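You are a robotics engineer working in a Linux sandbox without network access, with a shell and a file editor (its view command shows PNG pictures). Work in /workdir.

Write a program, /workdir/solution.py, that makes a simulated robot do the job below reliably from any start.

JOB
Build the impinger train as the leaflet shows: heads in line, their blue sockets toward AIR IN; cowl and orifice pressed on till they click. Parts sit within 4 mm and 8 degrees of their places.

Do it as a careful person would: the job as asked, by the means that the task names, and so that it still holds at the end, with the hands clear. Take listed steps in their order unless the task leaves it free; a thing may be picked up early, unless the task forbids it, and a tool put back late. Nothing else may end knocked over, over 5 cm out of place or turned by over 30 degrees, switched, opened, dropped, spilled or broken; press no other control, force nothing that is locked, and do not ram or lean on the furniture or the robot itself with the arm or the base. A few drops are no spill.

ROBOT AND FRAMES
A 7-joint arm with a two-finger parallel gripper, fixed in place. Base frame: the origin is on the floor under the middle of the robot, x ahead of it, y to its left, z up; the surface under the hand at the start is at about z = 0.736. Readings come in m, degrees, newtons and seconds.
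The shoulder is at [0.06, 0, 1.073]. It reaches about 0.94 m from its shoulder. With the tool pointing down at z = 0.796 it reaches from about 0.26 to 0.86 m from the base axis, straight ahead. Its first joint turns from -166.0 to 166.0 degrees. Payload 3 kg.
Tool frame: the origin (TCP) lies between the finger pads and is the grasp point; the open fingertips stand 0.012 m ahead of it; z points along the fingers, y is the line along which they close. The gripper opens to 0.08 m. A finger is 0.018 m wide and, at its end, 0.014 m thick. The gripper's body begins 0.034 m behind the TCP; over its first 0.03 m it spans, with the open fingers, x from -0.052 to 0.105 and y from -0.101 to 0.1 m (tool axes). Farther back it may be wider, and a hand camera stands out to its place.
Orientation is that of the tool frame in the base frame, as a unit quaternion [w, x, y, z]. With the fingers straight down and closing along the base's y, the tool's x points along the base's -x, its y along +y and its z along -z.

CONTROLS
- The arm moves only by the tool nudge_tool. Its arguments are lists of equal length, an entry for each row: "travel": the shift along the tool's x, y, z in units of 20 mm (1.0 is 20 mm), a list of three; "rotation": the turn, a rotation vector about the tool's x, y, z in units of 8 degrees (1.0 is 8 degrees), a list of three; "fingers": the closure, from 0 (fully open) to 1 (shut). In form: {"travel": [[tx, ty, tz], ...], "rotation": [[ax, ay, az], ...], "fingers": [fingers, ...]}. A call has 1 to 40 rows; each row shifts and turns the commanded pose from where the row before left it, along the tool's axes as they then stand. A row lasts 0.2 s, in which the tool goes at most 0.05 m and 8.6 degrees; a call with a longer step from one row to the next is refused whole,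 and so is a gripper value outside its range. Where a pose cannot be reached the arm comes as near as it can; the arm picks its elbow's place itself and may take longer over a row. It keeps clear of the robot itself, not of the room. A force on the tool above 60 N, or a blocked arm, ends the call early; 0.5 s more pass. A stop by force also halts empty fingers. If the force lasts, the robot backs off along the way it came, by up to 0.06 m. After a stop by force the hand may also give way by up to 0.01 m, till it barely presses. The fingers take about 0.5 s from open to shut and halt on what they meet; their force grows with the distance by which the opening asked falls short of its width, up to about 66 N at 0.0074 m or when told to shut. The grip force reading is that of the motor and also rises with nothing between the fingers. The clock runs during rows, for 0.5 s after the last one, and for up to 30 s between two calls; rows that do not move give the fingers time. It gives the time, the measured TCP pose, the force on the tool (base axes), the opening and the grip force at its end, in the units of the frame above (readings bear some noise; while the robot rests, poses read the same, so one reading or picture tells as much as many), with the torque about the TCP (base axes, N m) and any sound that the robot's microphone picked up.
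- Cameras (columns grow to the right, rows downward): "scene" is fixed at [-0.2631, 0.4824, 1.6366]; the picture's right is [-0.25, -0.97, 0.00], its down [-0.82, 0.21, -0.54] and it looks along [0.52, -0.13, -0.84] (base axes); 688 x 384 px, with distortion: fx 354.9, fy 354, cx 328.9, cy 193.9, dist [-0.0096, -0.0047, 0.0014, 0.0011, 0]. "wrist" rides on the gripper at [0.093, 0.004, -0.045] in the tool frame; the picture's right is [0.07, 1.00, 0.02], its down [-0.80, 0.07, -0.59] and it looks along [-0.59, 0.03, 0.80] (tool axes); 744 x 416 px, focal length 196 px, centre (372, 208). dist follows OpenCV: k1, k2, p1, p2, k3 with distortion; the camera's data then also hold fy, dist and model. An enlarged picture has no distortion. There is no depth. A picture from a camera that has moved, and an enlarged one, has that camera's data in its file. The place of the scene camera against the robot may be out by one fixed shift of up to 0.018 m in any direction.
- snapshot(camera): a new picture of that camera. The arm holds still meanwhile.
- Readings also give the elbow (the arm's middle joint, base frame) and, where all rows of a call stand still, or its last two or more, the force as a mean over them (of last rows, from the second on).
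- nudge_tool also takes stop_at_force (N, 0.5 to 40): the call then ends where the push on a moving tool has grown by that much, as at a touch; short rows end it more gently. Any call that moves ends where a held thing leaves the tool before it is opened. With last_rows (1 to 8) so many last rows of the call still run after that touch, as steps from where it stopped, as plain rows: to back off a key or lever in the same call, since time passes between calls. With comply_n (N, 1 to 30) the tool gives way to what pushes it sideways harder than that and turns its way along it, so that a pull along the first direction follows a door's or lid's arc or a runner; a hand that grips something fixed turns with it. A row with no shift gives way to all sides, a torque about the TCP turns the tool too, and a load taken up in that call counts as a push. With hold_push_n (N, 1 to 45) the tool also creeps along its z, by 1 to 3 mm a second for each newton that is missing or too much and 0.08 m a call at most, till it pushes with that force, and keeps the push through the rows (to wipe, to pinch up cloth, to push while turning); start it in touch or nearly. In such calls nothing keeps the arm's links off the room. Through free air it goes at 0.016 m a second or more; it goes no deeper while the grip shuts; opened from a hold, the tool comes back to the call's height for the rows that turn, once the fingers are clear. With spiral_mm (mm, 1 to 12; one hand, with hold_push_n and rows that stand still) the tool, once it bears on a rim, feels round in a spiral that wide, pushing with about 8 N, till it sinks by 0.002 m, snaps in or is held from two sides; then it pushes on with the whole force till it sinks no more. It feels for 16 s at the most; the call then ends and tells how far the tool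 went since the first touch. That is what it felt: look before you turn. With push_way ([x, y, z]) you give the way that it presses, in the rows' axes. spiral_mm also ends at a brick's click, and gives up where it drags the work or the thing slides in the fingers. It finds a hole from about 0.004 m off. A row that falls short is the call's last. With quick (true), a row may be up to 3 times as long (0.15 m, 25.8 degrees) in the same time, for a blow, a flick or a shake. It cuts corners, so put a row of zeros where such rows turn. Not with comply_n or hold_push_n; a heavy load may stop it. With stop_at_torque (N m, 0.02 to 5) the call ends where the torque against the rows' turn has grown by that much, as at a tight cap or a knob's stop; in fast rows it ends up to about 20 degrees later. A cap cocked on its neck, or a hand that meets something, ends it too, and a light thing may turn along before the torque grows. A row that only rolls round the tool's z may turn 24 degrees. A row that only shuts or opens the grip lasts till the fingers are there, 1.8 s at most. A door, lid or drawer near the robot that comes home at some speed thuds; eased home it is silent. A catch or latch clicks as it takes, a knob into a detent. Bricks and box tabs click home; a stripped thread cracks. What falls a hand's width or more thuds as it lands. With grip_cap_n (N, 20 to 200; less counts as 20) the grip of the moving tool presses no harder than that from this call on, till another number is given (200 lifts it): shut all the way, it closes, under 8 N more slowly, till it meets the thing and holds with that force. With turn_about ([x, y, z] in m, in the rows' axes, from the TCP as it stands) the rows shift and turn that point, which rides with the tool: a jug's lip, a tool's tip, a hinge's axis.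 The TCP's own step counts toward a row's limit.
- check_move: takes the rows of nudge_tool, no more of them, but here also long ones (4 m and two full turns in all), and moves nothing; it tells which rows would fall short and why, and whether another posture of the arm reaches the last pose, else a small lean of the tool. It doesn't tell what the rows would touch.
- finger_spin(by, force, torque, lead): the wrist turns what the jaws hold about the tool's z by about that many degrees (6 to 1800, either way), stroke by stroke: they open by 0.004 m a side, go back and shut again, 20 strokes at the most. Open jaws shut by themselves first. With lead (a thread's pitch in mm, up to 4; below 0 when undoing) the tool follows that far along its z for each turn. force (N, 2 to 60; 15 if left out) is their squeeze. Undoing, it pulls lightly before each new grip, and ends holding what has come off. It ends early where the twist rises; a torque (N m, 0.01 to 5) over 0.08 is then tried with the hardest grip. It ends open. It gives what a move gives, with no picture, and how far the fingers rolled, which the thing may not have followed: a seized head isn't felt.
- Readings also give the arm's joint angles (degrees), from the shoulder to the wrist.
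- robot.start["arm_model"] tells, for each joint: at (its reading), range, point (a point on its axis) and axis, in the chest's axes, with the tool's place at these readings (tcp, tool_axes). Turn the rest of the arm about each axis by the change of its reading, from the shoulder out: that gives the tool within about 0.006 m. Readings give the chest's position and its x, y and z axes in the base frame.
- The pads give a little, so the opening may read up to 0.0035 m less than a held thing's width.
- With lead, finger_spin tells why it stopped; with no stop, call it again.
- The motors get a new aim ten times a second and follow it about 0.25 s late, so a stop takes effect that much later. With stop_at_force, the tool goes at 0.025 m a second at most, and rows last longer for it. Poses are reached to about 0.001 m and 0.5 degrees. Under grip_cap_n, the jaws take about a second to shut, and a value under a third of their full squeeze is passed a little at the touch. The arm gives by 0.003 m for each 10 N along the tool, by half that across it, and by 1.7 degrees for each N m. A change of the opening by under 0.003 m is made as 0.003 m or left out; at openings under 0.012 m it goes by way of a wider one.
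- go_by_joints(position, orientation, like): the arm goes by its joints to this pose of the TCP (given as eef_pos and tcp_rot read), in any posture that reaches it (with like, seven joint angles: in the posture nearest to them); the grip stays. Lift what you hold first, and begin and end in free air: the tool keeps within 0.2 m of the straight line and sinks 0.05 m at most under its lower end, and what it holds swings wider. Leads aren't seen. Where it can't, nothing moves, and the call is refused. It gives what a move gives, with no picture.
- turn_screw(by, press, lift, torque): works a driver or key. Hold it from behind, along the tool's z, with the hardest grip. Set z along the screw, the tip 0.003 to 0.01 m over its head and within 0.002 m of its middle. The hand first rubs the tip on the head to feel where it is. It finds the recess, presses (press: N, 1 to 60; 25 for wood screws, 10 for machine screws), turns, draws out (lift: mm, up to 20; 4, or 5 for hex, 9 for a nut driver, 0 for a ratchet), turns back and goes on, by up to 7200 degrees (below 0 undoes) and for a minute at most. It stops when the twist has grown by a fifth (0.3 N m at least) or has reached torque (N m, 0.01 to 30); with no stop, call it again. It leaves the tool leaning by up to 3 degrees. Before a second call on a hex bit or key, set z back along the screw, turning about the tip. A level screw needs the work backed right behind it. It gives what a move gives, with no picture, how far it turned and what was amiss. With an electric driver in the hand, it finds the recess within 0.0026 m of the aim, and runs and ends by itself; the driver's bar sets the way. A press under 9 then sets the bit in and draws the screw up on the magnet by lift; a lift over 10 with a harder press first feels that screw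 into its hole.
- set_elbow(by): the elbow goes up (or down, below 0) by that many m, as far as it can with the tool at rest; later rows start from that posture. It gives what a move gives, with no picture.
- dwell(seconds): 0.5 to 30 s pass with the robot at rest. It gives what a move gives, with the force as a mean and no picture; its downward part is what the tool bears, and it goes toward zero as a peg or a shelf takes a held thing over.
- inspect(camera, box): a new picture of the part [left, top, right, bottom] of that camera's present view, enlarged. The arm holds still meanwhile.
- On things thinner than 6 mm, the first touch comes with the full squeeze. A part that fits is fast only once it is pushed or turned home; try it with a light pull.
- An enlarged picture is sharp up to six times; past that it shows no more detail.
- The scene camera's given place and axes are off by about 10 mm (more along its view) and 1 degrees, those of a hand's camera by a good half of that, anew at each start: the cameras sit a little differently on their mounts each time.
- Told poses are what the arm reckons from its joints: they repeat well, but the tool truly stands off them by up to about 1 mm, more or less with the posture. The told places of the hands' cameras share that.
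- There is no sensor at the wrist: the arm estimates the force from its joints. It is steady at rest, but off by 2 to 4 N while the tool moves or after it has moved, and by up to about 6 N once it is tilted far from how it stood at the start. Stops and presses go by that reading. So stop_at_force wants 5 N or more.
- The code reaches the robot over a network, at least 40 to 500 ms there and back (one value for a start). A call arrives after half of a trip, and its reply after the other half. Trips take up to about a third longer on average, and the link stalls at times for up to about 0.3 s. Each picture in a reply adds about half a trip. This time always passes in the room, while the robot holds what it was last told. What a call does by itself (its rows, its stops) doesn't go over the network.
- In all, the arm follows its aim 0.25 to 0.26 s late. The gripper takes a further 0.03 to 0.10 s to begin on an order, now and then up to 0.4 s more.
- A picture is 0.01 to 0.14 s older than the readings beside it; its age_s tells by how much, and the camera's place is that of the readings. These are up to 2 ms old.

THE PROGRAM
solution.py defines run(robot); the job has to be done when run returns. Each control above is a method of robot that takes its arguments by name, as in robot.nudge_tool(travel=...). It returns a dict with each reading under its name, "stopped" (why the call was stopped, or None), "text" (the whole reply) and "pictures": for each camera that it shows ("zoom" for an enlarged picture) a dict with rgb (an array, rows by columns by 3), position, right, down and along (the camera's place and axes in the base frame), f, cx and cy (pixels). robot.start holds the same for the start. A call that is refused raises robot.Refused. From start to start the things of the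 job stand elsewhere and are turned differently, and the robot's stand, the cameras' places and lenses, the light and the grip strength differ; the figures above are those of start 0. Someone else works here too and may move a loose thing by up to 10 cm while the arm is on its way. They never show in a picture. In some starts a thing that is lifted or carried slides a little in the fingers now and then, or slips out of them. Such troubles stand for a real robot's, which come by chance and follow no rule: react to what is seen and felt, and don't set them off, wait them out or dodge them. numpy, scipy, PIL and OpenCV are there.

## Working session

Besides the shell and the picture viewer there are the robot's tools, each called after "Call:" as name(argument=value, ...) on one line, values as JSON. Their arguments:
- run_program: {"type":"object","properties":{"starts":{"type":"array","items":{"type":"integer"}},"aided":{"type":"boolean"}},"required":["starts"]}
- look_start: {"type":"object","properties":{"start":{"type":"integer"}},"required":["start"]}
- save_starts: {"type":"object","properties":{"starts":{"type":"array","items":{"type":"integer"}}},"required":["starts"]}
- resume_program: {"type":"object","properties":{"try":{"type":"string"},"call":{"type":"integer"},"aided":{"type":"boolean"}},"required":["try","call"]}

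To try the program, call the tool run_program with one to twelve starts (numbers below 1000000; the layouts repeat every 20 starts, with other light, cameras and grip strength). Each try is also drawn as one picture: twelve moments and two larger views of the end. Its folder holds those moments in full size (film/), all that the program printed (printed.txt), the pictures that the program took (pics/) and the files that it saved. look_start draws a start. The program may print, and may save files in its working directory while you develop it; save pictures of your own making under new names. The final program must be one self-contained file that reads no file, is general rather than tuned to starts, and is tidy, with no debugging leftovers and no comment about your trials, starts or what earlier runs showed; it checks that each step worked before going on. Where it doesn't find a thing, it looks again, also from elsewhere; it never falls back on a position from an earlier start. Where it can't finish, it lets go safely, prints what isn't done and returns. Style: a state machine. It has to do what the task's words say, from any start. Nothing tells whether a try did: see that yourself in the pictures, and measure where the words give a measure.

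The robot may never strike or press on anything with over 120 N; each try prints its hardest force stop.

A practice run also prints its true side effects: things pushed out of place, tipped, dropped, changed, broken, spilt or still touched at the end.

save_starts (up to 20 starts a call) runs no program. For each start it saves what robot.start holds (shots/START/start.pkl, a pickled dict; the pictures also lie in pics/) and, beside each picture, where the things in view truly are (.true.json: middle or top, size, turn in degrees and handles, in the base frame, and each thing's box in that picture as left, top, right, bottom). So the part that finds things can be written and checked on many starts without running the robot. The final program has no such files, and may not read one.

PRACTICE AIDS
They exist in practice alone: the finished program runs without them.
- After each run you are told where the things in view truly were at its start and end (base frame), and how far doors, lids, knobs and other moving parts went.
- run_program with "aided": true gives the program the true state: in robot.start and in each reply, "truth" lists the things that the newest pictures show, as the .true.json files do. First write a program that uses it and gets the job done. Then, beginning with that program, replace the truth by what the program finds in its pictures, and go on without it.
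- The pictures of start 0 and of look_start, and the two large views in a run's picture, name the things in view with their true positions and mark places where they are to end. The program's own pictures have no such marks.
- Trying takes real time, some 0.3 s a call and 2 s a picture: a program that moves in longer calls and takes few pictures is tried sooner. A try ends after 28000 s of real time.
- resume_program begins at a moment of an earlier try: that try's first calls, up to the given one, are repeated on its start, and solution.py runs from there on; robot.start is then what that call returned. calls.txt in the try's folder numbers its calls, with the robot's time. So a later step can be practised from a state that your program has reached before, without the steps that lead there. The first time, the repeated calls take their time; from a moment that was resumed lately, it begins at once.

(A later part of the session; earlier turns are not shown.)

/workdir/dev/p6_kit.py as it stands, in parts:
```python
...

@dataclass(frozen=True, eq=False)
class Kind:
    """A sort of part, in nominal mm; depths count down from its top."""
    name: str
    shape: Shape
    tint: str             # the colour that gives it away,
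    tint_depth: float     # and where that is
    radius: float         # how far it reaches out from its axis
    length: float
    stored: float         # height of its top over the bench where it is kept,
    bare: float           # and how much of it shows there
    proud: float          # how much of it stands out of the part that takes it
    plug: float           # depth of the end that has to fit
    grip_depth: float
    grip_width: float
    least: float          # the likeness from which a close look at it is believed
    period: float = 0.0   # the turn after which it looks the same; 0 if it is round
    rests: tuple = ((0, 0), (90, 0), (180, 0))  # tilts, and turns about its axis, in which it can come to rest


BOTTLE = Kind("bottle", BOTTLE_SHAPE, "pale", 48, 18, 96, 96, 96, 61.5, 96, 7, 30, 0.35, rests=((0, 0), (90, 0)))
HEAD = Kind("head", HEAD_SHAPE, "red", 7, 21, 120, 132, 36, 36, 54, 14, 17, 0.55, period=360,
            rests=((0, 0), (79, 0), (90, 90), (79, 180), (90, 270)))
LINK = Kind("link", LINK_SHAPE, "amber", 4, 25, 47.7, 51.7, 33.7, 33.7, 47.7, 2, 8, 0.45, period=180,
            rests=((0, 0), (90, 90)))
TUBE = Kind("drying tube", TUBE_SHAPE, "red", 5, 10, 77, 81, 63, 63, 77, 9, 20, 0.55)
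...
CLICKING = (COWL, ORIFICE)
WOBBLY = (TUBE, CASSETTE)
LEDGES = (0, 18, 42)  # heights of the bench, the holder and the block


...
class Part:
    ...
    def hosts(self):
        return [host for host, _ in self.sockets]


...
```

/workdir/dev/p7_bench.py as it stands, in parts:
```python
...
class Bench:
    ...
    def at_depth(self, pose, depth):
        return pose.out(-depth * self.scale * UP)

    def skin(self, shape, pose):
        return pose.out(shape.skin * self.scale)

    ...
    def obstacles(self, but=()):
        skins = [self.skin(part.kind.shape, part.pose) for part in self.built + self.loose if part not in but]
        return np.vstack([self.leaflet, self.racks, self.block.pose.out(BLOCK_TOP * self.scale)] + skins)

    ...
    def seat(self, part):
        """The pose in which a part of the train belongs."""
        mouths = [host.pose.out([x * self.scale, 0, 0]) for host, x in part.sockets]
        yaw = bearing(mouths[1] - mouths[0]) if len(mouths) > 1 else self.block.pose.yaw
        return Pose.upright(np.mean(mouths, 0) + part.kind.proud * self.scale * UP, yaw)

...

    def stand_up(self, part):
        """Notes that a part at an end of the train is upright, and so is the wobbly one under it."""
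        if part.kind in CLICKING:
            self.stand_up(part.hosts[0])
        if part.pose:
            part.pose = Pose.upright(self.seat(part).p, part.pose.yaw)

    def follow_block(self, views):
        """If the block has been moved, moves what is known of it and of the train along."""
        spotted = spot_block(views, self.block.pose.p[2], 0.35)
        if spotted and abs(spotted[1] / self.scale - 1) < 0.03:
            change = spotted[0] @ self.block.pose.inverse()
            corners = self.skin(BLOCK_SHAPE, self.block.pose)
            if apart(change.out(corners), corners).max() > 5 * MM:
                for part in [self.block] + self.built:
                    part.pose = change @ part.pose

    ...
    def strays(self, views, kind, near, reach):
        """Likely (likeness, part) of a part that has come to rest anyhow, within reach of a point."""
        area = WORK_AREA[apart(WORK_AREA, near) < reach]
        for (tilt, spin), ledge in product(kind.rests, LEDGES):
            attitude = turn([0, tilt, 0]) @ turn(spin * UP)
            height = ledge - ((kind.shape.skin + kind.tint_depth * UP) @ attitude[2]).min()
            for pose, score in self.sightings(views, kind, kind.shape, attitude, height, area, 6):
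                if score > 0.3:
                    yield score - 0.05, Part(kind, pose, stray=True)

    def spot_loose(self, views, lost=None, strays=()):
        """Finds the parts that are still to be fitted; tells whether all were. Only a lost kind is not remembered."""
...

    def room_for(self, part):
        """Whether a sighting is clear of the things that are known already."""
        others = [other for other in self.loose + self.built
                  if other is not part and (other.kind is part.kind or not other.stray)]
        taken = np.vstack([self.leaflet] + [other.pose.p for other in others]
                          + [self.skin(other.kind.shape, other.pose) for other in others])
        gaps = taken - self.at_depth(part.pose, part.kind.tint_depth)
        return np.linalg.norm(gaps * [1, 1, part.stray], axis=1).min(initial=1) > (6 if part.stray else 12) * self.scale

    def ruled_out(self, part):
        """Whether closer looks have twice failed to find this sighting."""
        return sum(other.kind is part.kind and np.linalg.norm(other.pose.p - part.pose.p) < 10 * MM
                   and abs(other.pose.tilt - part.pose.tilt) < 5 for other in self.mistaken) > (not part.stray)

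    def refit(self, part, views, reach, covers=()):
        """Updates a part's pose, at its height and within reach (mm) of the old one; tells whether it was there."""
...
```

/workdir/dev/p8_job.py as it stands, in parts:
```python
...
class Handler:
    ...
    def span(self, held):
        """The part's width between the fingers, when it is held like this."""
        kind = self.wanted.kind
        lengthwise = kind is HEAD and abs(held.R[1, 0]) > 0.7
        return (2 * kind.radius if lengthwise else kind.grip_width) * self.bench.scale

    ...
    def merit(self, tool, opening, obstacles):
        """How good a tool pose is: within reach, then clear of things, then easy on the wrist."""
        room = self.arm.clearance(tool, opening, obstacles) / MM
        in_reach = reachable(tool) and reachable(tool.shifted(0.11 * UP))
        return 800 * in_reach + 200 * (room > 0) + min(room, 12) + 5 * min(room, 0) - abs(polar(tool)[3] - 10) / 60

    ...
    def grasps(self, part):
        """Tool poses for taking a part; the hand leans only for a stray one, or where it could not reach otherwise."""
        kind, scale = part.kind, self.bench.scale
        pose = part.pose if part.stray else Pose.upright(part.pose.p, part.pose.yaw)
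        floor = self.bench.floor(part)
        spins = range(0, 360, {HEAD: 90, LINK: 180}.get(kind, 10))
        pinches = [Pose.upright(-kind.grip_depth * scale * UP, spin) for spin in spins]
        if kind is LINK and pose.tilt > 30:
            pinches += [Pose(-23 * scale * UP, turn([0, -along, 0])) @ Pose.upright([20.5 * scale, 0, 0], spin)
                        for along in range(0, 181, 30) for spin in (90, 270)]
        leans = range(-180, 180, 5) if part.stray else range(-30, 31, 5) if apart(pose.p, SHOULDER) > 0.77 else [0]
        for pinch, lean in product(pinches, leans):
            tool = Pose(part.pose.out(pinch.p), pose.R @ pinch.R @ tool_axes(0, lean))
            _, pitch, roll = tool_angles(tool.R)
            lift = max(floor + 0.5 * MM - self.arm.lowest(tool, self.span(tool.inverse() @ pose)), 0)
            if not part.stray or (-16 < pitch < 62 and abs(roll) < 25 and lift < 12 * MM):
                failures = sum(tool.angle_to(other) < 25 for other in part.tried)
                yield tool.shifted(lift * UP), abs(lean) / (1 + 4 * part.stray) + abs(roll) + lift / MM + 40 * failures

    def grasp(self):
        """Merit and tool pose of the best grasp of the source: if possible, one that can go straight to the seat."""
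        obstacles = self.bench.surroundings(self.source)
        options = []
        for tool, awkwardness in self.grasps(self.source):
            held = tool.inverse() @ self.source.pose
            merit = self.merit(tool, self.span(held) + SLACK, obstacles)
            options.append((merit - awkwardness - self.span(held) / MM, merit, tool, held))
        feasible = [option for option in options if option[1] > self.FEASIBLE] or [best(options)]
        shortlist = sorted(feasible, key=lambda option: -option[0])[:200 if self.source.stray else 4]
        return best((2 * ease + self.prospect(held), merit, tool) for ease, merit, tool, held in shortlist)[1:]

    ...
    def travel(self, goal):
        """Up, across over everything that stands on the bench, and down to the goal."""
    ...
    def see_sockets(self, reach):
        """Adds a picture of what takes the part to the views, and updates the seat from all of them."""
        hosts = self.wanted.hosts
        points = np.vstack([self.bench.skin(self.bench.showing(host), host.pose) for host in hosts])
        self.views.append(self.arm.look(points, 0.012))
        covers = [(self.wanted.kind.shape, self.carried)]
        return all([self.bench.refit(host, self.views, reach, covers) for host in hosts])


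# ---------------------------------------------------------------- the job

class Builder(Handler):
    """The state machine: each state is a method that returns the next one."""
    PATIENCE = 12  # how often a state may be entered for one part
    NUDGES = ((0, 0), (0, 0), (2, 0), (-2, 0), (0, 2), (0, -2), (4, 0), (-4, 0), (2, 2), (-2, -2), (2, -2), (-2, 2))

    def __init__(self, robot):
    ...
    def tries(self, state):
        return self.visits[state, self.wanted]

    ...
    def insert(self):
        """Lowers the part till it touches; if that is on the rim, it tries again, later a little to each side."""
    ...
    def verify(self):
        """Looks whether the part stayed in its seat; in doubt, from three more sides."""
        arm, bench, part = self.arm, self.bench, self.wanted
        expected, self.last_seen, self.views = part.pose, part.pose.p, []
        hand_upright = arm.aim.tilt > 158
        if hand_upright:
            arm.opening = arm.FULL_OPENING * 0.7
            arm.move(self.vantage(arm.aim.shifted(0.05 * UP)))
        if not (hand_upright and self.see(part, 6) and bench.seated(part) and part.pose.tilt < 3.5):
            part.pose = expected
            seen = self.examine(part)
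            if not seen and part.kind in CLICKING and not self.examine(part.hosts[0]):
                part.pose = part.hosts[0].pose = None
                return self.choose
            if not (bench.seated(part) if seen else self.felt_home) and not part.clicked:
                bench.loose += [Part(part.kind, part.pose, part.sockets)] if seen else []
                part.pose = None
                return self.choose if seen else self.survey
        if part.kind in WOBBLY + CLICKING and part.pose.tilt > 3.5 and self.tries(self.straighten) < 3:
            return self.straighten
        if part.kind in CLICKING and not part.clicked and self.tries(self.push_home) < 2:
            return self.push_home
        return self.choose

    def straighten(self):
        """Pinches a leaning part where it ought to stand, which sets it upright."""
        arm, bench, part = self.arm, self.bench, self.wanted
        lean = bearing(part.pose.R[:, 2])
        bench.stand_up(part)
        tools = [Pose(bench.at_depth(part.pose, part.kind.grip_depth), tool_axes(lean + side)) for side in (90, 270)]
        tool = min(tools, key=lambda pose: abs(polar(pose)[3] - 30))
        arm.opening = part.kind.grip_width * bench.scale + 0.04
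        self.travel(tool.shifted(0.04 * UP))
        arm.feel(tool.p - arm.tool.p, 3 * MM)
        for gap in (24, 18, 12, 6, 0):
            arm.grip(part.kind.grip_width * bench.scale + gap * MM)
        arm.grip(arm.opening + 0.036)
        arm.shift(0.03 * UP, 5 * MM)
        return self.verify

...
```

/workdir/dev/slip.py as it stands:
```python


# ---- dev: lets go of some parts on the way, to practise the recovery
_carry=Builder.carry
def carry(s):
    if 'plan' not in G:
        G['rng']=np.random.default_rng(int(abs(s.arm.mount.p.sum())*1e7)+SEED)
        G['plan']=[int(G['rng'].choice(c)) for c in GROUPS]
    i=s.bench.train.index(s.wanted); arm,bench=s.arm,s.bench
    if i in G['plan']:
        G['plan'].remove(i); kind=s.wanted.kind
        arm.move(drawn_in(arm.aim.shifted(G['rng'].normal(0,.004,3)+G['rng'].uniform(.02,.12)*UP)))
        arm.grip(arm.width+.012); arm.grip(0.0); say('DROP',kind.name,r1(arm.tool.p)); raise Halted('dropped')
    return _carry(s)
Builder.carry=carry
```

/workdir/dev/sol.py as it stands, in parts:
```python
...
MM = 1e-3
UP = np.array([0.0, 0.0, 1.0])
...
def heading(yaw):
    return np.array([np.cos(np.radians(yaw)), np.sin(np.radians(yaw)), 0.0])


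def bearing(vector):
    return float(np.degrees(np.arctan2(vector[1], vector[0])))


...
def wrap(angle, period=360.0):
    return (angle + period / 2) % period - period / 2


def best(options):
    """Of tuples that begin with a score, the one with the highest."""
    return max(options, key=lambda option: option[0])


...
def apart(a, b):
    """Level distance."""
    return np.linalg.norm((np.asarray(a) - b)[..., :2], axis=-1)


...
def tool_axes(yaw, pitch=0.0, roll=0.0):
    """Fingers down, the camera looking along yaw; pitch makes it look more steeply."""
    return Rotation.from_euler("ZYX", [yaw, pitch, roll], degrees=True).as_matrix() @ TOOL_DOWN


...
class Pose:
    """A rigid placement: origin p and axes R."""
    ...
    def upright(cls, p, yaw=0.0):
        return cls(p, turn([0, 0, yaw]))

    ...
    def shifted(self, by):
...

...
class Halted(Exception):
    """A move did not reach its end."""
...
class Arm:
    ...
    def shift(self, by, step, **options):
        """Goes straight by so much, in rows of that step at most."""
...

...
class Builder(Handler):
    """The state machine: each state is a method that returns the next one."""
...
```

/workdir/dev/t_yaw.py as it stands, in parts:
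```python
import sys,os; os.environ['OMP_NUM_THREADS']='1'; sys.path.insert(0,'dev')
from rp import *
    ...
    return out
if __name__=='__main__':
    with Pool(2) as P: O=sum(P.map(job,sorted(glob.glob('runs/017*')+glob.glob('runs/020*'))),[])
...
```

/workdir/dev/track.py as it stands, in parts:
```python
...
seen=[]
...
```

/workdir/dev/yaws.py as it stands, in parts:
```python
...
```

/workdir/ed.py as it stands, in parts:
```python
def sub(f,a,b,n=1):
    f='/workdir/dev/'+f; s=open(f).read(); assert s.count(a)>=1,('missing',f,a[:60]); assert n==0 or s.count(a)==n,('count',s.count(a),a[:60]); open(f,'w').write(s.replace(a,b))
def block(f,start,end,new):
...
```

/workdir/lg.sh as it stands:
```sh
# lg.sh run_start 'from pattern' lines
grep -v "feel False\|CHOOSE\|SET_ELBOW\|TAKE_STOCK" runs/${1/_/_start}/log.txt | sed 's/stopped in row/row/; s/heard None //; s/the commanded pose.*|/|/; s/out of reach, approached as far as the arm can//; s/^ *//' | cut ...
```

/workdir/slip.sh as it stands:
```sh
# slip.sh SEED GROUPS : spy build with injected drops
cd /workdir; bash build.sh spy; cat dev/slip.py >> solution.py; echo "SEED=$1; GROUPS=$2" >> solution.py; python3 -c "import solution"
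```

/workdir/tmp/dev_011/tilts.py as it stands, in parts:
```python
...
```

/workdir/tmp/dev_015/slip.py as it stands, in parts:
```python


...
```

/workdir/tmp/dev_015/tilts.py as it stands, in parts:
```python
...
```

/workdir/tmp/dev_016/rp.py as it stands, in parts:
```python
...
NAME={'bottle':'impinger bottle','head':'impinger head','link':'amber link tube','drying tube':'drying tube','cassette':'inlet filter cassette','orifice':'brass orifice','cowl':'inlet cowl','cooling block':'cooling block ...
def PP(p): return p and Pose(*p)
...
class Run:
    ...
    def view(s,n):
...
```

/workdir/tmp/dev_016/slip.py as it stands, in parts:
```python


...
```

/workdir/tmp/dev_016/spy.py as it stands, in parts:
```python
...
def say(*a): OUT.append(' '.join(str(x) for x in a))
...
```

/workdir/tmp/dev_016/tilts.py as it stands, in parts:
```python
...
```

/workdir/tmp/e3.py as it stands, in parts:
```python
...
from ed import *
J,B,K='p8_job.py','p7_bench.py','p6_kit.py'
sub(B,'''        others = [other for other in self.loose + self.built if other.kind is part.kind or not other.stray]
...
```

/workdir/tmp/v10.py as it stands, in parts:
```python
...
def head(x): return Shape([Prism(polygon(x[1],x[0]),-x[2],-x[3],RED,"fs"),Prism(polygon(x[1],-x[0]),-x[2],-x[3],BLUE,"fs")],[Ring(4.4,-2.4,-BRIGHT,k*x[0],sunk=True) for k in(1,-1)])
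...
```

```bash
cd /workdir && cat > tmp/e4.py <<'E'
import sys; sys.path.insert(0,'/workdir')
from ed import *
J,B,K='p8_job.py','p7_bench.py','p6_kit.py'
sub(K,'''@dataclass(frozen=True, eq=False)
''','''def rests(*attitudes):
    """Each (tilt, turn about its axis) of a part that lies about, on the bench, on the holder and on the block."""
    return tuple((tilt, spin, ledge) for tilt, spin in attitudes for ledge in (0, 18, 42))


LEANING_IN_STAND = tuple((53, spin, 65) for spin in range(0, 360, 30))


@dataclass(frozen=True, eq=False)
''')
sub(K,"rests: tuple = ((0, 0), (90, 0), (180, 0))  # tilts, and turns about its axis, in which it can come to rest","rests: tuple = rests((0, 0), (90, 0), (180, 0))")
sub(K,"0.35, rests=((0, 0), (90, 0)))","0.35,\n              rests=rests((0, 0), (90, 0)))")
sub(K,"rests=((0, 0), (79, 0), (90, 90), (79, 180), (90, 270)))","rests=rests((0, 0), (79, 0), (90, 90), (79, 180), (90, 270)) + LEANING_IN_STAND)")
sub(K,"rests=((0, 0), (90, 90)))","rests=rests((0, 0), (90, 90)))")
sub(K,"LEDGES = (0, 18, 42)  # heights of the bench, the holder and the block\n","")
sub(B,"for (tilt, spin), ledge in product(kind.rests, LEDGES):","for tilt, spin, ledge in kind.rests:")
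block(B,'''    def room_for(self''','''    def ruled_out''','''    def room_for(self, part):
        """Whether a sighting is clear of the things that are known already."""
        others = [other for other in self.loose + self.built if other is not part]
        if any(other.kind is part.kind and apart(other.pose.p, part.pose.p) < 20 * MM for other in others):
            return False
        taken = np.vstack([self.leaflet] + [np.vstack([other.pose.p, self.skin(other.kind.shape, other.pose)])
                                            for other in others if other.kind is part.kind or not other.stray])
        gaps = (taken - self.at_depth(part.pose, part.kind.tint_depth)) * [1, 1, part.stray]
        return np.linalg.norm(gaps, axis=1).min(initial=1) > (6 if part.stray else 12) * self.scale

''')
block(B,'''    def stand_up(self''','''    def follow_block''','''    def out_of_line(self, head):
        return abs(wrap(head.pose.yaw - self.block.pose.yaw)) > 3.5

    def stand_up(self, part):
        """Notes that a part of the train has been set upright and in line, and with it what gives way under it."""
        for host in part.hosts:
            if host.kind is HEAD:
                host.pose = Pose.upright(host.pose.p, self.block.pose.yaw)
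            elif host.kind in WOBBLY:
                self.stand_up(host)
        if part.pose:
            part.pose = Pose.upright(self.seat(part).p, self.seat(part).yaw if part.kind is LINK else part.pose.yaw)

''')
sub(J,"(-16 < pitch < 62 and abs(roll) < 25 and lift < 12 * MM)","(abs(pitch) < 62 and abs(roll) < 40 and lift < 12 * MM)")
sub(J,'''        feasible = [option for''','''        if not options:
            raise Halted("no way to take it")
        feasible = [option for''')
sub(J,'''        kind = self.wanted.kind
        self.arm.shift(((kind.length - kind.bare) * self.bench.scale + 0.015) * UP, 6 * MM)
''','''        kind, pose = self.wanted.kind, self.source.pose
        way = pose.R[:, 2] if 15 < pose.tilt < 65 else UP
        self.arm.shift(((kind.length - kind.bare) * self.bench.scale + 0.015) * way, 6 * MM)
''')
sub(J,'''        if part.kind in WOBBLY + CLICKING and part.pose.tilt > 3.5 and self.tries(self.straighten) < 3:
''','''        leaning = part.kind in WOBBLY + CLICKING and part.pose.tilt > 3.5
        if (leaning or not self.see_heads_in_line()) and self.tries(self.straighten) < 3:
''')
sub(J,'''        return all([self.bench.refit(host, self.views, reach, covers) for host in hosts])
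''','''        return all([self.bench.refit(host, self.views, reach, covers) for host in hosts])

    def see_heads_in_line(self):
        """Tells whether the heads that the wanted part was plugged into have stayed in line."""
        if self.wanted.hosts[0].kind is not HEAD:
            return True
        self.views = []
        self.see_sockets(2)
        return not any(self.bench.out_of_line(head) for head in self.wanted.hosts)
''')
sub(J,"covers = [(self.wanted.kind.shape, self.carried)]","covers = [(self.wanted.kind.shape, self.wanted.pose or self.carried)]")
block(J,'''        """Pinches a leaning part''','''        self.travel(tool.shifted(0.04''','''        """Pinches a part where it ought to stand, which sets it upright and turns its heads into line."""
        arm, bench, part = self.arm, self.bench, self.wanted
        leaning = part.pose.tilt > 3.5 and part.kind is not LINK
        yaw = bearing(part.pose.R[:, 2]) + 90 if leaning else bench.block.pose.yaw
        bench.stand_up(part)
        arm.opening, obstacles = part.kind.grip_width * bench.scale + 0.04, bench.obstacles(but=[part])
        tools = {side: Pose(bench.at_depth(part.pose, part.kind.grip_depth), tool_axes(yaw + side))
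                 for side in range(0, 360, 180 if part.kind is LINK else 30)}
        _, tool = best((self.merit(tool, arm.opening, obstacles) - abs(wrap(side, 180)), tool)
                       for side, tool in tools.items())
''')
E
python3 tmp/e4.py && bash build.sh && cat > dev/t_lost.py <<'E'
"""t_lost.py RUN:IDX... : replays the first survey after a loss"""
import sys,os; os.environ['OMP_NUM_THREADS']='1'; sys.path.insert(0,'dev')
from rp import *
from multiprocessing import Pool
def job(a):
    d,idx=a.split(':'); idx=int(idx); R=Run('runs/'+d.replace('_','_start')); cv2.setNumThreads(1)
    S=[e for e in R.E if e['ev']=='state' and e['wanted']==idx]
    for k,(e,f) in enumerate([(e,f) for e,f in zip(S,S[1:]) if e['state']=='survey'][:2]):
        ns=[n for n in R.pics if e['n']<n<=f['n']]; V=[R.view(n) for n in ns]; b=R.bench(f); kind=b.train[idx].kind; t0=time.time()
        near=PP(next(x for x in S if x['state']=='recover')['tool']).p
        L=sorted(b.strays(V,kind,near,.2*(k+1)),key=lambda x:-x[0]); b.spot_loose(V,kind,L)
        T=[t for n in ns for t in R.pics[n]['T'] if t['name']==NAME[kind.name]]
        def tell(p):
            t=min(T,key=lambda t:np.linalg.norm(b.at_depth(p.pose,kind.length/2)-t['centre'])); return '%d/%d:%dmm'%(p.pose.tilt+.5,t['tilt'],1e3*np.linalg.norm(b.at_depth(p.pose,kind.length/2)-t['centre']))
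        print(a,'%.0fs'%(time.time()-t0),*['%.2f %s'%(s,tell(p)) for s,p in L[:4]],'| kept',*[tell(p)+'*'*p.stray for p in b.loose if p.kind is kind])
if __name__=='__main__':
    with Pool(2) as P: P.map(job,sys.argv[1:])
E
python3 dev/t_lost.py 020_26:7 020_27:5 020_34:9 020_40:12; bash lg.sh 020_34 "DROP orifice" 75 130 | grep -v "SURVEY\|RECOVER\|grip \|LIFT\|PRESS\|RELEASE\|APPROACH\|STOP\|CARRY\|ALIGN" | head -38
```

```text
DROP orifice [726.1 -0.0 921.8]
stock True 975 [('orif', 724, 14, 90, 25)] 1
#714 resolve orifice True 0.62 err [-0.3 -0.2 -1.9] tilt 86.5/90 dyaw -6.2 
grasp 1010 [132.5 41.5 1.3] r 0.64 prospect 1011
#719 refit orifice True [0.51, 0.51] err [-0.2 1.4 -1.9] tilt 86.5/90 dyaw -5.4 
#719 t1565 PICK orifice 14 [133  41   1]
#728 held None [0.23, 0.48, 0.42] [-5.1 0.5 9.7] [-40.7 -0.0] err [-0.9 4.5 -1.8] tilt 0.5/3 dyaw 3.2
#728 t1589 INSERT orifice 14 [ 43 -45   1]
#733 feel True off [-0.0 0.1 -9.1] F [2.2 -2.1 3.0]
#739 held None [0.23, 0.5, 0.44] [-5.1 0.6 9.6] [-40.7 0.2] err [-0.4 3.6 -1.5] tilt 0.2/3 dyaw 3.2
#739 t1605 INSERT orifice 14 [ 44 -45   0]
#743 feel True off [-0.5 0.4 -8.8] F [1.1 -0.8 1.4]
#748 held None [0.23, 0.5, 0.44] [-5.1 0.6 9.6] [-40.7 0.1] err [-0.4 4.0 -1.2] tilt 0.2/3 dyaw 3.2
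#748 t1620 INSERT orifice 14 [ 44 -45   0]
#752 feel True off [-1.2 -2.1 -8.9] F [0.1 -1.5 0.0]
#757 held None [0.24, 0.52, 0.47] [-5.1 0.6 9.6] [-40.7 0.2] err [-1.0 4.0 -1.7] tilt 0.2/3 dyaw 3.2
#757 t1634 INSERT orifice 14 [ 44 -45   0]
#761 feel True off [0.6 2.0 -9.1] F [0.5 -1.8 2.4]
#766 held None [0.23, 0.49, 0.43] [-5.1 0.6 9.6] [-40.7 0.1] err [-0.8 4.1 -1.7] tilt 0.2/3 dyaw 3.2
#766 t1649 INSERT orifice 14 [ 44 -45   0]
#770 feel True off [1.4 0.2 -9.0] F [0.1 -2.4 1.6]
#775 held None [0.24, 0.52, 0.47] [-5.1 0.5 9.6] [-40.7 0.1] err [-0.9 4.4 -1.0] tilt 0.2/3 dyaw 3.2
#775 t1663 INSERT orifice 14 [ 44 -45   0]
#779 feel True off [-2.9 0.5 -9.1] F [1.4 -1.7 2.1]
#784 held None [0.25, 0.52, 0.47] [-5.1 0.6 9.6] [-40.7 0.2] err [-0.7 4.0 -1.8] tilt 0.1/3 dyaw 3.2
#784 t1677 INSERT orifice 14 [ 44 -45   0]
#788 feel True off [-0.8 -2.9 -8.9] F [1.3 -1.6 1.2]
#793 held None [0.25, 0.5, 0.46] [-5.1 0.6 9.6] [-40.7 0.2] err [-0.8 4.2 -1.9] tilt 0.1/3 dyaw 3.2
#793 t1691 INSERT orifice 14 [ 44 -45   0]
#797 feel True off [1.1 4.9 -8.6] F [0.2 -1.1 2.0]
#802 held None [0.24, 0.51, 0.46] [-5.1 0.6 9.6] [-40.7 0.3] err [-0.6 4.8 -1.5] tilt 0.2/3 dyaw 3.2
#802 t1706 INSERT orifice 14 [ 44 -45   0]
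#808 feel True off [0.8 -3.3 -1.4] F [1.3 -0.3 3.3]
#811 t1721 VERIFY orifice 14 
#820 resolve orifice True 0.78 err [-0.5 0.9 -1.4] tilt 0.5/0 dyaw 0.6 seat [-1.7 -1.6 1.9]
#822 refit orifice True [0.67, 0.49] err [-0.9 0.5 -1.4] tilt 0.4/0 dyaw 0.4 seat [-2.1 -2.2 1.9]
#825 refit orifice True [0.65, 0.65] err [-1.6 0.5 -1.4] tilt 1.3/0 dyaw 0.1 seat [-2.9 -2.5 1.9]
```

```bash
cd /workdir && python3 -u dev/t_lost.py 020_26:7 020_27:5 020_34:9 020_40:12
```

```text
020_26:7 21s 0.61 53/53:0mm 0.52 53/53:3mm 0.50 53/53:1mm 0.41 53/53:2mm | kept 53/53:0mm*
020_27:5 67s 0.64 0/0:4mm 0.62 0/0:4mm 0.52 53/53:2mm 0.51 53/53:4mm | kept 0/0:2mm 0/0:2mm 53/53:2mm*
020_26:7 77s 0.65 0/0:4mm 0.54 53/53:1mm 0.51 53/53:1mm 0.49 53/53:1mm | kept 53/53:1mm*
020_34:9 13s 0.86 0/0:25mm 0.84 0/0:3mm 0.77 0/0:27mm 0.75 90/0:27mm | kept 0/0:20mm 0/0:3mm
020_34:9 18s 0.84 90/90:1mm 0.54 0/0:7mm 0.51 0/0:12mm 0.51 90/90:20mm | kept 90/90:1mm* 0/0:2mm
020_40:12 5s 0.37 90/90:228mm 0.33 180/90:228mm 0.33 180/90:222mm 0.33 90/90:253mm | kept 180/90:228mm*
020_40:12 14s 0.62 90/90:1mm 0.59 90/90:21mm 0.49 90/90:51mm 0.42 0/90:35mm | kept 90/90:1mm*
020_27:5 206s 0.66 53/0:52mm 0.66 0/0:2mm 0.64 0/0:2mm 0.64 53/53:2mm | kept 0/0:2mm 0/0:2mm 53/53:2mm*
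```

```bash
cd /workdir && cat >> dev/slip.py <<'E'
SKEW=()
_release=Builder.release
def release(s):
    i=s.bench.train.index(s.wanted)
    if i in SKEW and s.tries(s.release)==1: say('SKEW'); s.arm.shift(1.8*MM*heading(s.bench.block.pose.yaw+90),MM)
    return _release(s)
Builder.release=release
E
bash slip.sh 2 "[(4,5,6,7),(11,9),(14,)]; SKEW=(10,12)"
```

```text
(no output)
```

Call:
run_program(starts=[26,27,22,38], aided=true)

```text
start 26: the program ran to its end; ended at 1903 s after 881 calls; force stops 0; side effects: none; picture: runs/021_start26/film.png
truly, at the start (base frame, m): impinger bottle middle [0.319, 0.445, 0.791], turned -59.0 degrees; impinger head middle [0.538, 0.49, 0.814], turned -87.0 degrees; impinger bottle middle [0.413, 0.354, 0.791], turned -80.0 degrees; impinger head middle [0.571, 0.44, 0.814], turned 15.0 degrees; impinger bottle middle [0.441, 0.215, 0.791], turned -114.0 degrees; impinger head middle [0.603, 0.391, 0.814], turned -51.0 degrees; impinger bottle middle [0.384, 0.257, 0.791], turned -98.0 degrees; impinger head middle [0.635, 0.341, 0.814], turned 172.0 degrees; amber link tube middle [0.545, -0.101, 0.772], turned 81.0 degrees; amber link tube middle [0.533, -0.178, 0.772], turned 81.0 degrees; amber link tube middle [0.521, -0.256, 0.772], turned 81.0 degrees; inlet filter cassette middle [0.616, -0.104, 0.772], turned -102.0 degrees; drying tube middle [0.598, -0.218, 0.785], turned 22.0 degrees; inlet cowl middle [0.607, -0.172, 0.776], turned 81.0 degrees; brass orifice middle [0.59, -0.275, 0.77], turned -105.0 degrees; fittings holder middle [0.568, -0.184, 0.753], turned -99.0 degrees
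truly, at the end (base frame, m): impinger bottle middle [0.53, 0.243, 0.798], turned -95.0 degrees; impinger head middle [0.53, 0.243, 0.821], turned -96.0 degrees; impinger bottle middle [0.524, 0.177, 0.798], turned -102.0 degrees; impinger head middle [0.524, 0.177, 0.821], turned -96.0 degrees; impinger bottle middle [0.509, 0.045, 0.798], turned -121.0 degrees; impinger head middle [0.517, 0.111, 0.821], turned -92.0 degrees; impinger bottle middle [0.516, 0.111, 0.798], turned -119.0 degrees; impinger head middle [0.509, 0.044, 0.821], turned -98.0 degrees; amber link tube middle [0.527, 0.21, 0.89], turned -95.0 degrees; amber link tube middle [0.52, 0.144, 0.89], turned -97.0 degrees; amber link tube middle [0.514, 0.077, 0.89], turned 83.0 degrees; inlet filter cassette middle [0.531, 0.255, 0.891], turned 83.0 degrees; drying tube middle [0.508, 0.031, 0.904], turned 86.0 degrees; inlet cowl middle [0.531, 0.255, 0.923], turned 176.0 degrees; brass orifice middle [0.576, -0.29, 0.779], turned -112.0 degrees; fittings holder middle [0.561, -0.189, 0.753], turned -101.0 degrees
Not done: orifice. The step 'approach' kept failing.
again: [('approach', 6, 7), ('pick', 6, 5), ('lift', 6, 3), ('carry', 6, 3), ('recover', 6, 4), ('survey', 6, 3), ('take_stock', 6, 3), ('choose', 6, 7), ('align', 6, 2), ('insert', 6, 2), ('press', 6, 2), ('release', 6, 2), ('verify', 6, 2), ('verify', 10, 4), ('straighten', 10, 3), ('approach', 11, 2), ('pick', 11, 2), ('lift', 11, 2), ('carry', 11, 6), ('choose', 11, 2), ('align', 11, 5), ('insert', 11, 5), ('approach', 14, 13), ('recover', 14, 12), ('choose', 14, 12)]

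start 27: the program ran to its end; ended at 1592 s after 819 calls; force stops 0; side effects: none; picture: runs/021_start27/film.png
truly, at the start (base frame, m): impinger bottle middle [0.167, 0.556, 0.787], turned -73.0 degrees; impinger head middle [0.286, 0.694, 0.813], turned -171.0 degrees; impinger bottle middle [0.213, 0.614, 0.787], turned -74.0 degrees; impinger head middle [0.336, 0.654, 0.813], turned -42.0 degrees; impinger bottle middle [0.215, 0.394, 0.787], turned -47.0 degrees; impinger head middle [0.385, 0.615, 0.813], turned 141.0 degrees; impinger bottle middle [0.286, 0.495, 0.787], turned -54.0 degrees; impinger head middle [0.435, 0.575, 0.813], turned 10.0 degrees; amber link tube middle [0.566, 0.067, 0.766], turned 146.0 degrees; amber link tube middle [0.636, 0.02, 0.766], turned 146.0 degrees; amber link tube middle [0.707, -0.027, 0.766], turned 146.0 degrees; inlet filter cassette middle [0.601, 0.135, 0.767], turned -133.0 degrees; drying tube middle [0.705, 0.066, 0.781], turned 30.0 degrees; inlet cowl middle [0.655, 0.092, 0.771], turned 159.0 degrees; brass orifice middle [0.756, 0.032, 0.764], turned -48.0 degrees; cooling block middle [0.407, 0.313, 0.759], turned -19.0 degrees
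truly, at the end (base frame, m): impinger bottle middle [0.374, 0.325, 0.795], turned -123.0 degrees; impinger head middle [0.306, 0.348, 0.82], turned -19.0 degrees; impinger bottle middle [0.306, 0.348, 0.795], turned -107.0 degrees; impinger head middle [0.374, 0.325, 0.82], turned -18.0 degrees; impinger bottle middle [0.509, 0.277, 0.795], turned -82.0 degrees; impinger head middle [0.442, 0.301, 0.82], turned -19.0 degrees; impinger bottle middle [0.442, 0.301, 0.795], turned -88.0 degrees; impinger head middle [0.509, 0.277, 0.82], turned -19.0 degrees; amber link tube middle [0.34, 0.337, 0.894], turned 161.0 degrees; amber link tube middle [0.408, 0.313, 0.894], turned 160.0 degrees; amber link tube middle [0.476, 0.289, 0.894], turned 160.0 degrees; inlet filter cassette middle [0.293, 0.352, 0.894], turned -139.0 degrees; drying tube middle [0.527, 0.272, 0.909], turned 71.0 degrees; inlet cowl middle [0.293, 0.352, 0.929], turned 167.0 degrees; brass orifice middle [0.229, 0.523, 0.744], turned -130.0 degrees; impinger head stand middle [0.36, 0.634, 0.787], turned -39.0 degrees
Not done: orifice. The step 'carry' kept failing.
again: [('approach', 5, 5), ('pick', 5, 4), ('lift', 5, 2), ('carry', 5, 2), ('recover', 5, 3), ('survey', 5, 2), ('take_stock', 5, 2), ('choose', 5, 5), ('approach', 11, 4), ('pick', 11, 3), ('lift', 11, 3), ('carry', 11, 3), ('survey', 11, 2), ('take_stock', 11, 2), ('choose', 11, 4), ('approach', 14, 4), ('pick', 14, 3), ('lift', 14, 3), ('carry', 14, 13), ('survey', 14, 2), ('take_stock', 14, 2), ('choose', 14, 3), ('align', 14, 10), ('insert', 14, 10)]

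start 22: the program ran to its end; ended at 1349 s after 695 calls; force stops 0; side effects: none; picture: runs/021_start22/film.png
truly, at the start (base frame, m): impinger bottle middle [0.254, 0.622, 0.792], turned -58.0 degrees; impinger head middle [0.25, 0.821, 0.816], turned 107.0 degrees; impinger bottle middle [0.299, 0.547, 0.792], turned -31.0 degrees; impinger head middle [0.275, 0.766, 0.816], turned 37.0 degrees; impinger bottle middle [0.202, 0.4, 0.792], turned -20.0 degrees; impinger head middle [0.3, 0.711, 0.816], turned -76.0 degrees; impinger bottle middle [0.21, 0.543, 0.792], turned -6.0 degrees; impinger head middle [0.325, 0.656, 0.816], turned 111.0 degrees; amber link tube middle [0.498, 0.149, 0.772], turned 131.0 degrees; amber link tube middle [0.551, 0.088, 0.772], turned 131.0 degrees; amber link tube middle [0.603, 0.027, 0.772], turned 131.0 degrees; inlet filter cassette middle [0.548, 0.203, 0.773], turned -13.0 degrees; drying tube middle [0.625, 0.113, 0.787], turned -101.0 degrees; inlet cowl middle [0.584, 0.146, 0.777], turned 61.0 degrees; brass orifice middle [0.664, 0.069, 0.771], turned 124.0 degrees; fittings holder middle [0.578, 0.112, 0.753], turned -49.0 degrees
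truly, at the end (base frame, m): impinger bottle middle [0.312, 0.408, 0.799], turned -20.0 degrees; impinger head middle [0.312, 0.408, 0.823], turned -35.0 degrees; impinger bottle middle [0.423, 0.328, 0.799], turned -21.0 degrees; impinger head middle [0.368, 0.368, 0.823], turned -36.0 degrees; impinger bottle middle [0.479, 0.288, 0.799], turned -56.0 degrees; impinger head middle [0.424, 0.328, 0.823], turned -35.0 degrees; impinger bottle middle [0.368, 0.368, 0.799], turned -13.0 degrees; impinger head middle [0.479, 0.288, 0.823], turned -37.0 degrees; amber link tube middle [0.34, 0.388, 0.894], turned -35.0 degrees; amber link tube middle [0.396, 0.348, 0.894], turned -36.0 degrees; amber link tube middle [0.451, 0.308, 0.894], turned 145.0 degrees; inlet filter cassette middle [0.302, 0.415, 0.894], turned -139.0 degrees; drying tube middle [0.489, 0.281, 0.908], turned -74.0 degrees; inlet cowl middle [0.302, 0.415, 0.927], turned 130.0 degrees; brass orifice middle [0.489, 0.281, 0.956], turned 53.0 degrees; cooling block middle [0.396, 0.348, 0.765], turned -36.0 degrees
The impinger train is built.
again: [('survey', None, 2), ('take_stock', None, 2), ('approach', 7, 3), ('pick', 7, 3), ('lift', 7, 3), ('carry', 7, 3), ('survey', 7, 2), ('take_stock', 7, 2), ('choose', 7, 3), ('align', 7, 2), ('insert', 7, 2), ('press', 7, 2), ('release', 7, 2), ('verify', 7, 2), ('approach', 9, 2), ('pick', 9, 2), ('lift', 9, 2), ('carry', 9, 2), ('choose', 9, 2), ('approach', 14, 3), ('pick', 14, 3), ('lift', 14, 3), ('carry', 14, 3), ('choose', 14, 3), ('verify', 14, 2)]

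start 38: the program ran to its end; ended at 1262 s after 692 calls; force stops 0; side effects: imp dryer on the floor; picture: runs/021_start38/film.png
truly, at the start (base frame, m): impinger bottle middle [0.406, 0.57, 0.791], turned -45.0 degrees; impinger head middle [0.537, 0.493, 0.815], turned -178.0 degrees; impinger bottle middle [0.385, 0.507, 0.791], turned -47.0 degrees; impinger head middle [0.565, 0.441, 0.815], turned -3.0 degrees; impinger bottle middle [0.445, 0.425, 0.791], turned -115.0 degrees; impinger head middle [0.594, 0.388, 0.815], turned 166.0 degrees; impinger bottle middle [0.397, 0.354, 0.791], turned -57.0 degrees; impinger head middle [0.623, 0.335, 0.815], turned -57.0 degrees; amber link tube middle [0.508, -0.065, 0.771], turned 101.0 degrees; amber link tube middle [0.523, -0.144, 0.771], turned 101.0 degrees; amber link tube middle [0.538, -0.223, 0.771], turned 101.0 degrees; inlet filter cassette middle [0.577, -0.044, 0.772], turned -70.0 degrees; drying tube middle [0.6, -0.16, 0.786], turned -78.0 degrees; inlet cowl middle [0.603, -0.086, 0.776], turned -41.0 degrees; brass orifice middle [0.611, -0.217, 0.77], turned -28.0 degrees; impinger head stand middle [0.58, 0.414, 0.791], turned -61.0 degrees
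truly, at the end (base frame, m): impinger bottle middle [0.376, 0.209, 0.798], turned -97.0 degrees; impinger head middle [0.377, 0.209, 0.822], turned -37.0 degrees; impinger bottle middle [0.431, 0.167, 0.798], turned -99.0 degrees; impinger head middle [0.431, 0.167, 0.822], turned -37.0 degrees; impinger bottle middle [0.485, 0.125, 0.798], turned -153.0 degrees; impinger head middle [0.485, 0.125, 0.822], turned -36.0 degrees; impinger bottle middle [0.538, 0.084, 0.798], turned -95.0 degrees; impinger head middle [0.538, 0.083, 0.822], turned -40.0 degrees; amber link tube middle [0.404, 0.188, 0.893], turned 143.0 degrees; amber link tube middle [0.458, 0.146, 0.893], turned 141.0 degrees; amber link tube middle [0.512, 0.105, 0.893], turned 142.0 degrees; inlet filter cassette middle [0.577, -0.044, 0.772], turned -70.0 degrees; inlet cowl middle [0.604, -0.083, 0.776], turned -38.0 degrees; brass orifice middle [0.611, -0.217, 0.77], turned -28.0 degrees; cooling block middle [0.457, 0.146, 0.764], turned -38.0 degrees
Not done: drying tube, cassette, cowl, orifice. The step 'survey' kept failing.
again: [('approach', 4, 2), ('pick', 4, 2), ('lift', 4, 2), ('carry', 4, 2), ('choose', 4, 2), ('approach', 11, 10), ('survey', 11, 13), ('take_stock', 11, 12), ('choose', 11, 11)]
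```

```bash
cd /workdir; python3 dev/yaws.py '021_*'; python3 dev/track.py 021_38 drying; python3 dev/track.py 021_26 orifice; bash lg.sh 021_26 "DROP orif" 9 130 | grep -v "SURVEY\|RECOVER\|grip \|APPR"; echo; bash lg.sh 021_26 "SKEW" 22 130 | grep -v "grip \|VERIFY"; echo; bash lg.sh 021_27 "DROP head" 40 130 | grep  "resolve\|grasp\|STOP\|grip\|refit"|head -18; echo;  bash lg.sh 021_27 "ALIGN orif" 30 130 | grep "held\|feel"| head -4; python3 dev/tilts.py 021_start27
```

```text
021_start22
021_start26 0@ve5 4@ve10 | 0@ve4 -3@ve10 |
021_start27
021_start38
369 survey drying tube [0.216, -0.198, 0.013] tilt 91
651 verify brass orifice [0.58, -0.281, 0.77] tilt 0
741 survey brass orifice [0.576, -0.29, 0.779] tilt 0
DROP orifice [581.6 -285.3 852.0]
stock True 1000 [('orif', 577, -290, 180, 18)] 1
#768 resolve orifice True 0.49 err [0.0 0.2 -0.0] tilt 179.5/0 dyaw 4.0 

SKEW
#488 t1086 RELEASE link 10 
#492 refit link True [0.83, 0.83] err [-0.1 0.9 -0.1] tilt 0.0/0 dyaw 0.1 seat [1.3 -0.3 0.0]
#493 refit head True [0.66, 0.66] err [-0.4 0.2 0.3] tilt 0.1/0 dyaw 0.0 seat [0.9 -0.5 0.0]
#493 refit head True [0.73, 0.73] err [-0.0 0.8 0.2] tilt 0.0/0 dyaw 0.3 seat [0.5 0.1 -0.0]
#493 t1094 STRAIGHTEN link 10 
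#504 refit link True [0.82, 0.82] err [-0.2 0.9 -0.1] tilt 0.0/0 dyaw -0.3 seat [1.0 -0.1 0.0]
#505 refit head True [0.63, 0.63] err [-0.2 0.1 0.3] tilt 0.0/0 dyaw 0.1 seat [1.1 -0.6 0.0]
#505 refit head True [0.73, 0.73] err [0.1 0.8 0.2] tilt 0.0/0 dyaw 0.4 seat [0.7 0.1 -0.0]
#505 t1118 STRAIGHTEN link 10 

#171 grip 8.0
#203 resolve head True 0.81 err [0.3 -0.9 0.1] tilt 42.4/42 dyaw 0.2 
grasp 1011 [89.1 -30.3 -31.2] r 0.66 prospect 1061
#209 refit head True [0.64, 0.64] err [0.1 -1.0 0.1] tilt 42.3/42 dyaw 0.3 
#211 STOP row 4: touch | F [0.4 -2.0 1.0] w 27.1 [391.9 575.9 913.6] 
#212 grip 35.1
#222 resolve head True 0.79 err [-0.0 -0.5 -0.2] tilt 42.4/42 dyaw -0.2 
grasp 1011 [76.6 -7.8 -27.6] r 0.66 prospect 1053
#227 refit head True [0.77, 0.77] err [-0.3 0.2 -0.2] tilt 42.3/42 dyaw -0.6 
#229 STOP row 3: touch | F [0.3 0.8 0.8] w 27.1 [389.8 576.4 915.1] 
#230 grip 35.1
#240 resolve head False 0.31 err [0.7 -5.8 28.8] tilt 42.3/0 dyaw 20.4 
#269 refit head True [0.97, 0.97] err [0.0 0.1 -0.9] tilt 0.0/0 dyaw -0.5 
#272 refit head True [0.89, 0.89] err [-0.4 0.3 -0.8] tilt 0.0/0 dyaw -0.5 
#275 grip 16.8
#279 refit bottle True [0.72, 0.72] err [0.1 -0.4 -0.4] tilt 0.0/0 seat [0.8 -0.2 -0.0]
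#282 refit bottle True [0.67, 0.67] err [-0.2 -0.4 -0.4] tilt 0.0/0 seat [0.5 -0.1 -0.1]
#288 STOP row 8: touch | F [0.6 -1.1 2.4] w 16.8 [442.6 300.3 868.9] 

#724 held None [0.47, 0.5, 0.42] [-5.7 0.2 5.6] [-36.9 0.1] err [-0.5 -0.1 -0.1] tilt 0.3/1 dyaw -2.6
#728 feel True off [-0.1 -0.8 -10.3] F [0.8 -1.2 0.9]
#733 held None [0.49, 0.48, 0.42] [-5.8 0.2 5.6] [-36.9 0.4] err [0.2 -0.4 -0.1] tilt 0.1/1 dyaw -2.2
#737 feel True off [0.0 -0.4 -10.3] F [1.9 -0.4 1.4]
021_start27 547ve:0/-/-/- 565ca:0/-/1/- 592ca:0/-/1/0 613ve:0/-/0/0 648ap:7/-/0/0 724al:7/1/0/0
```

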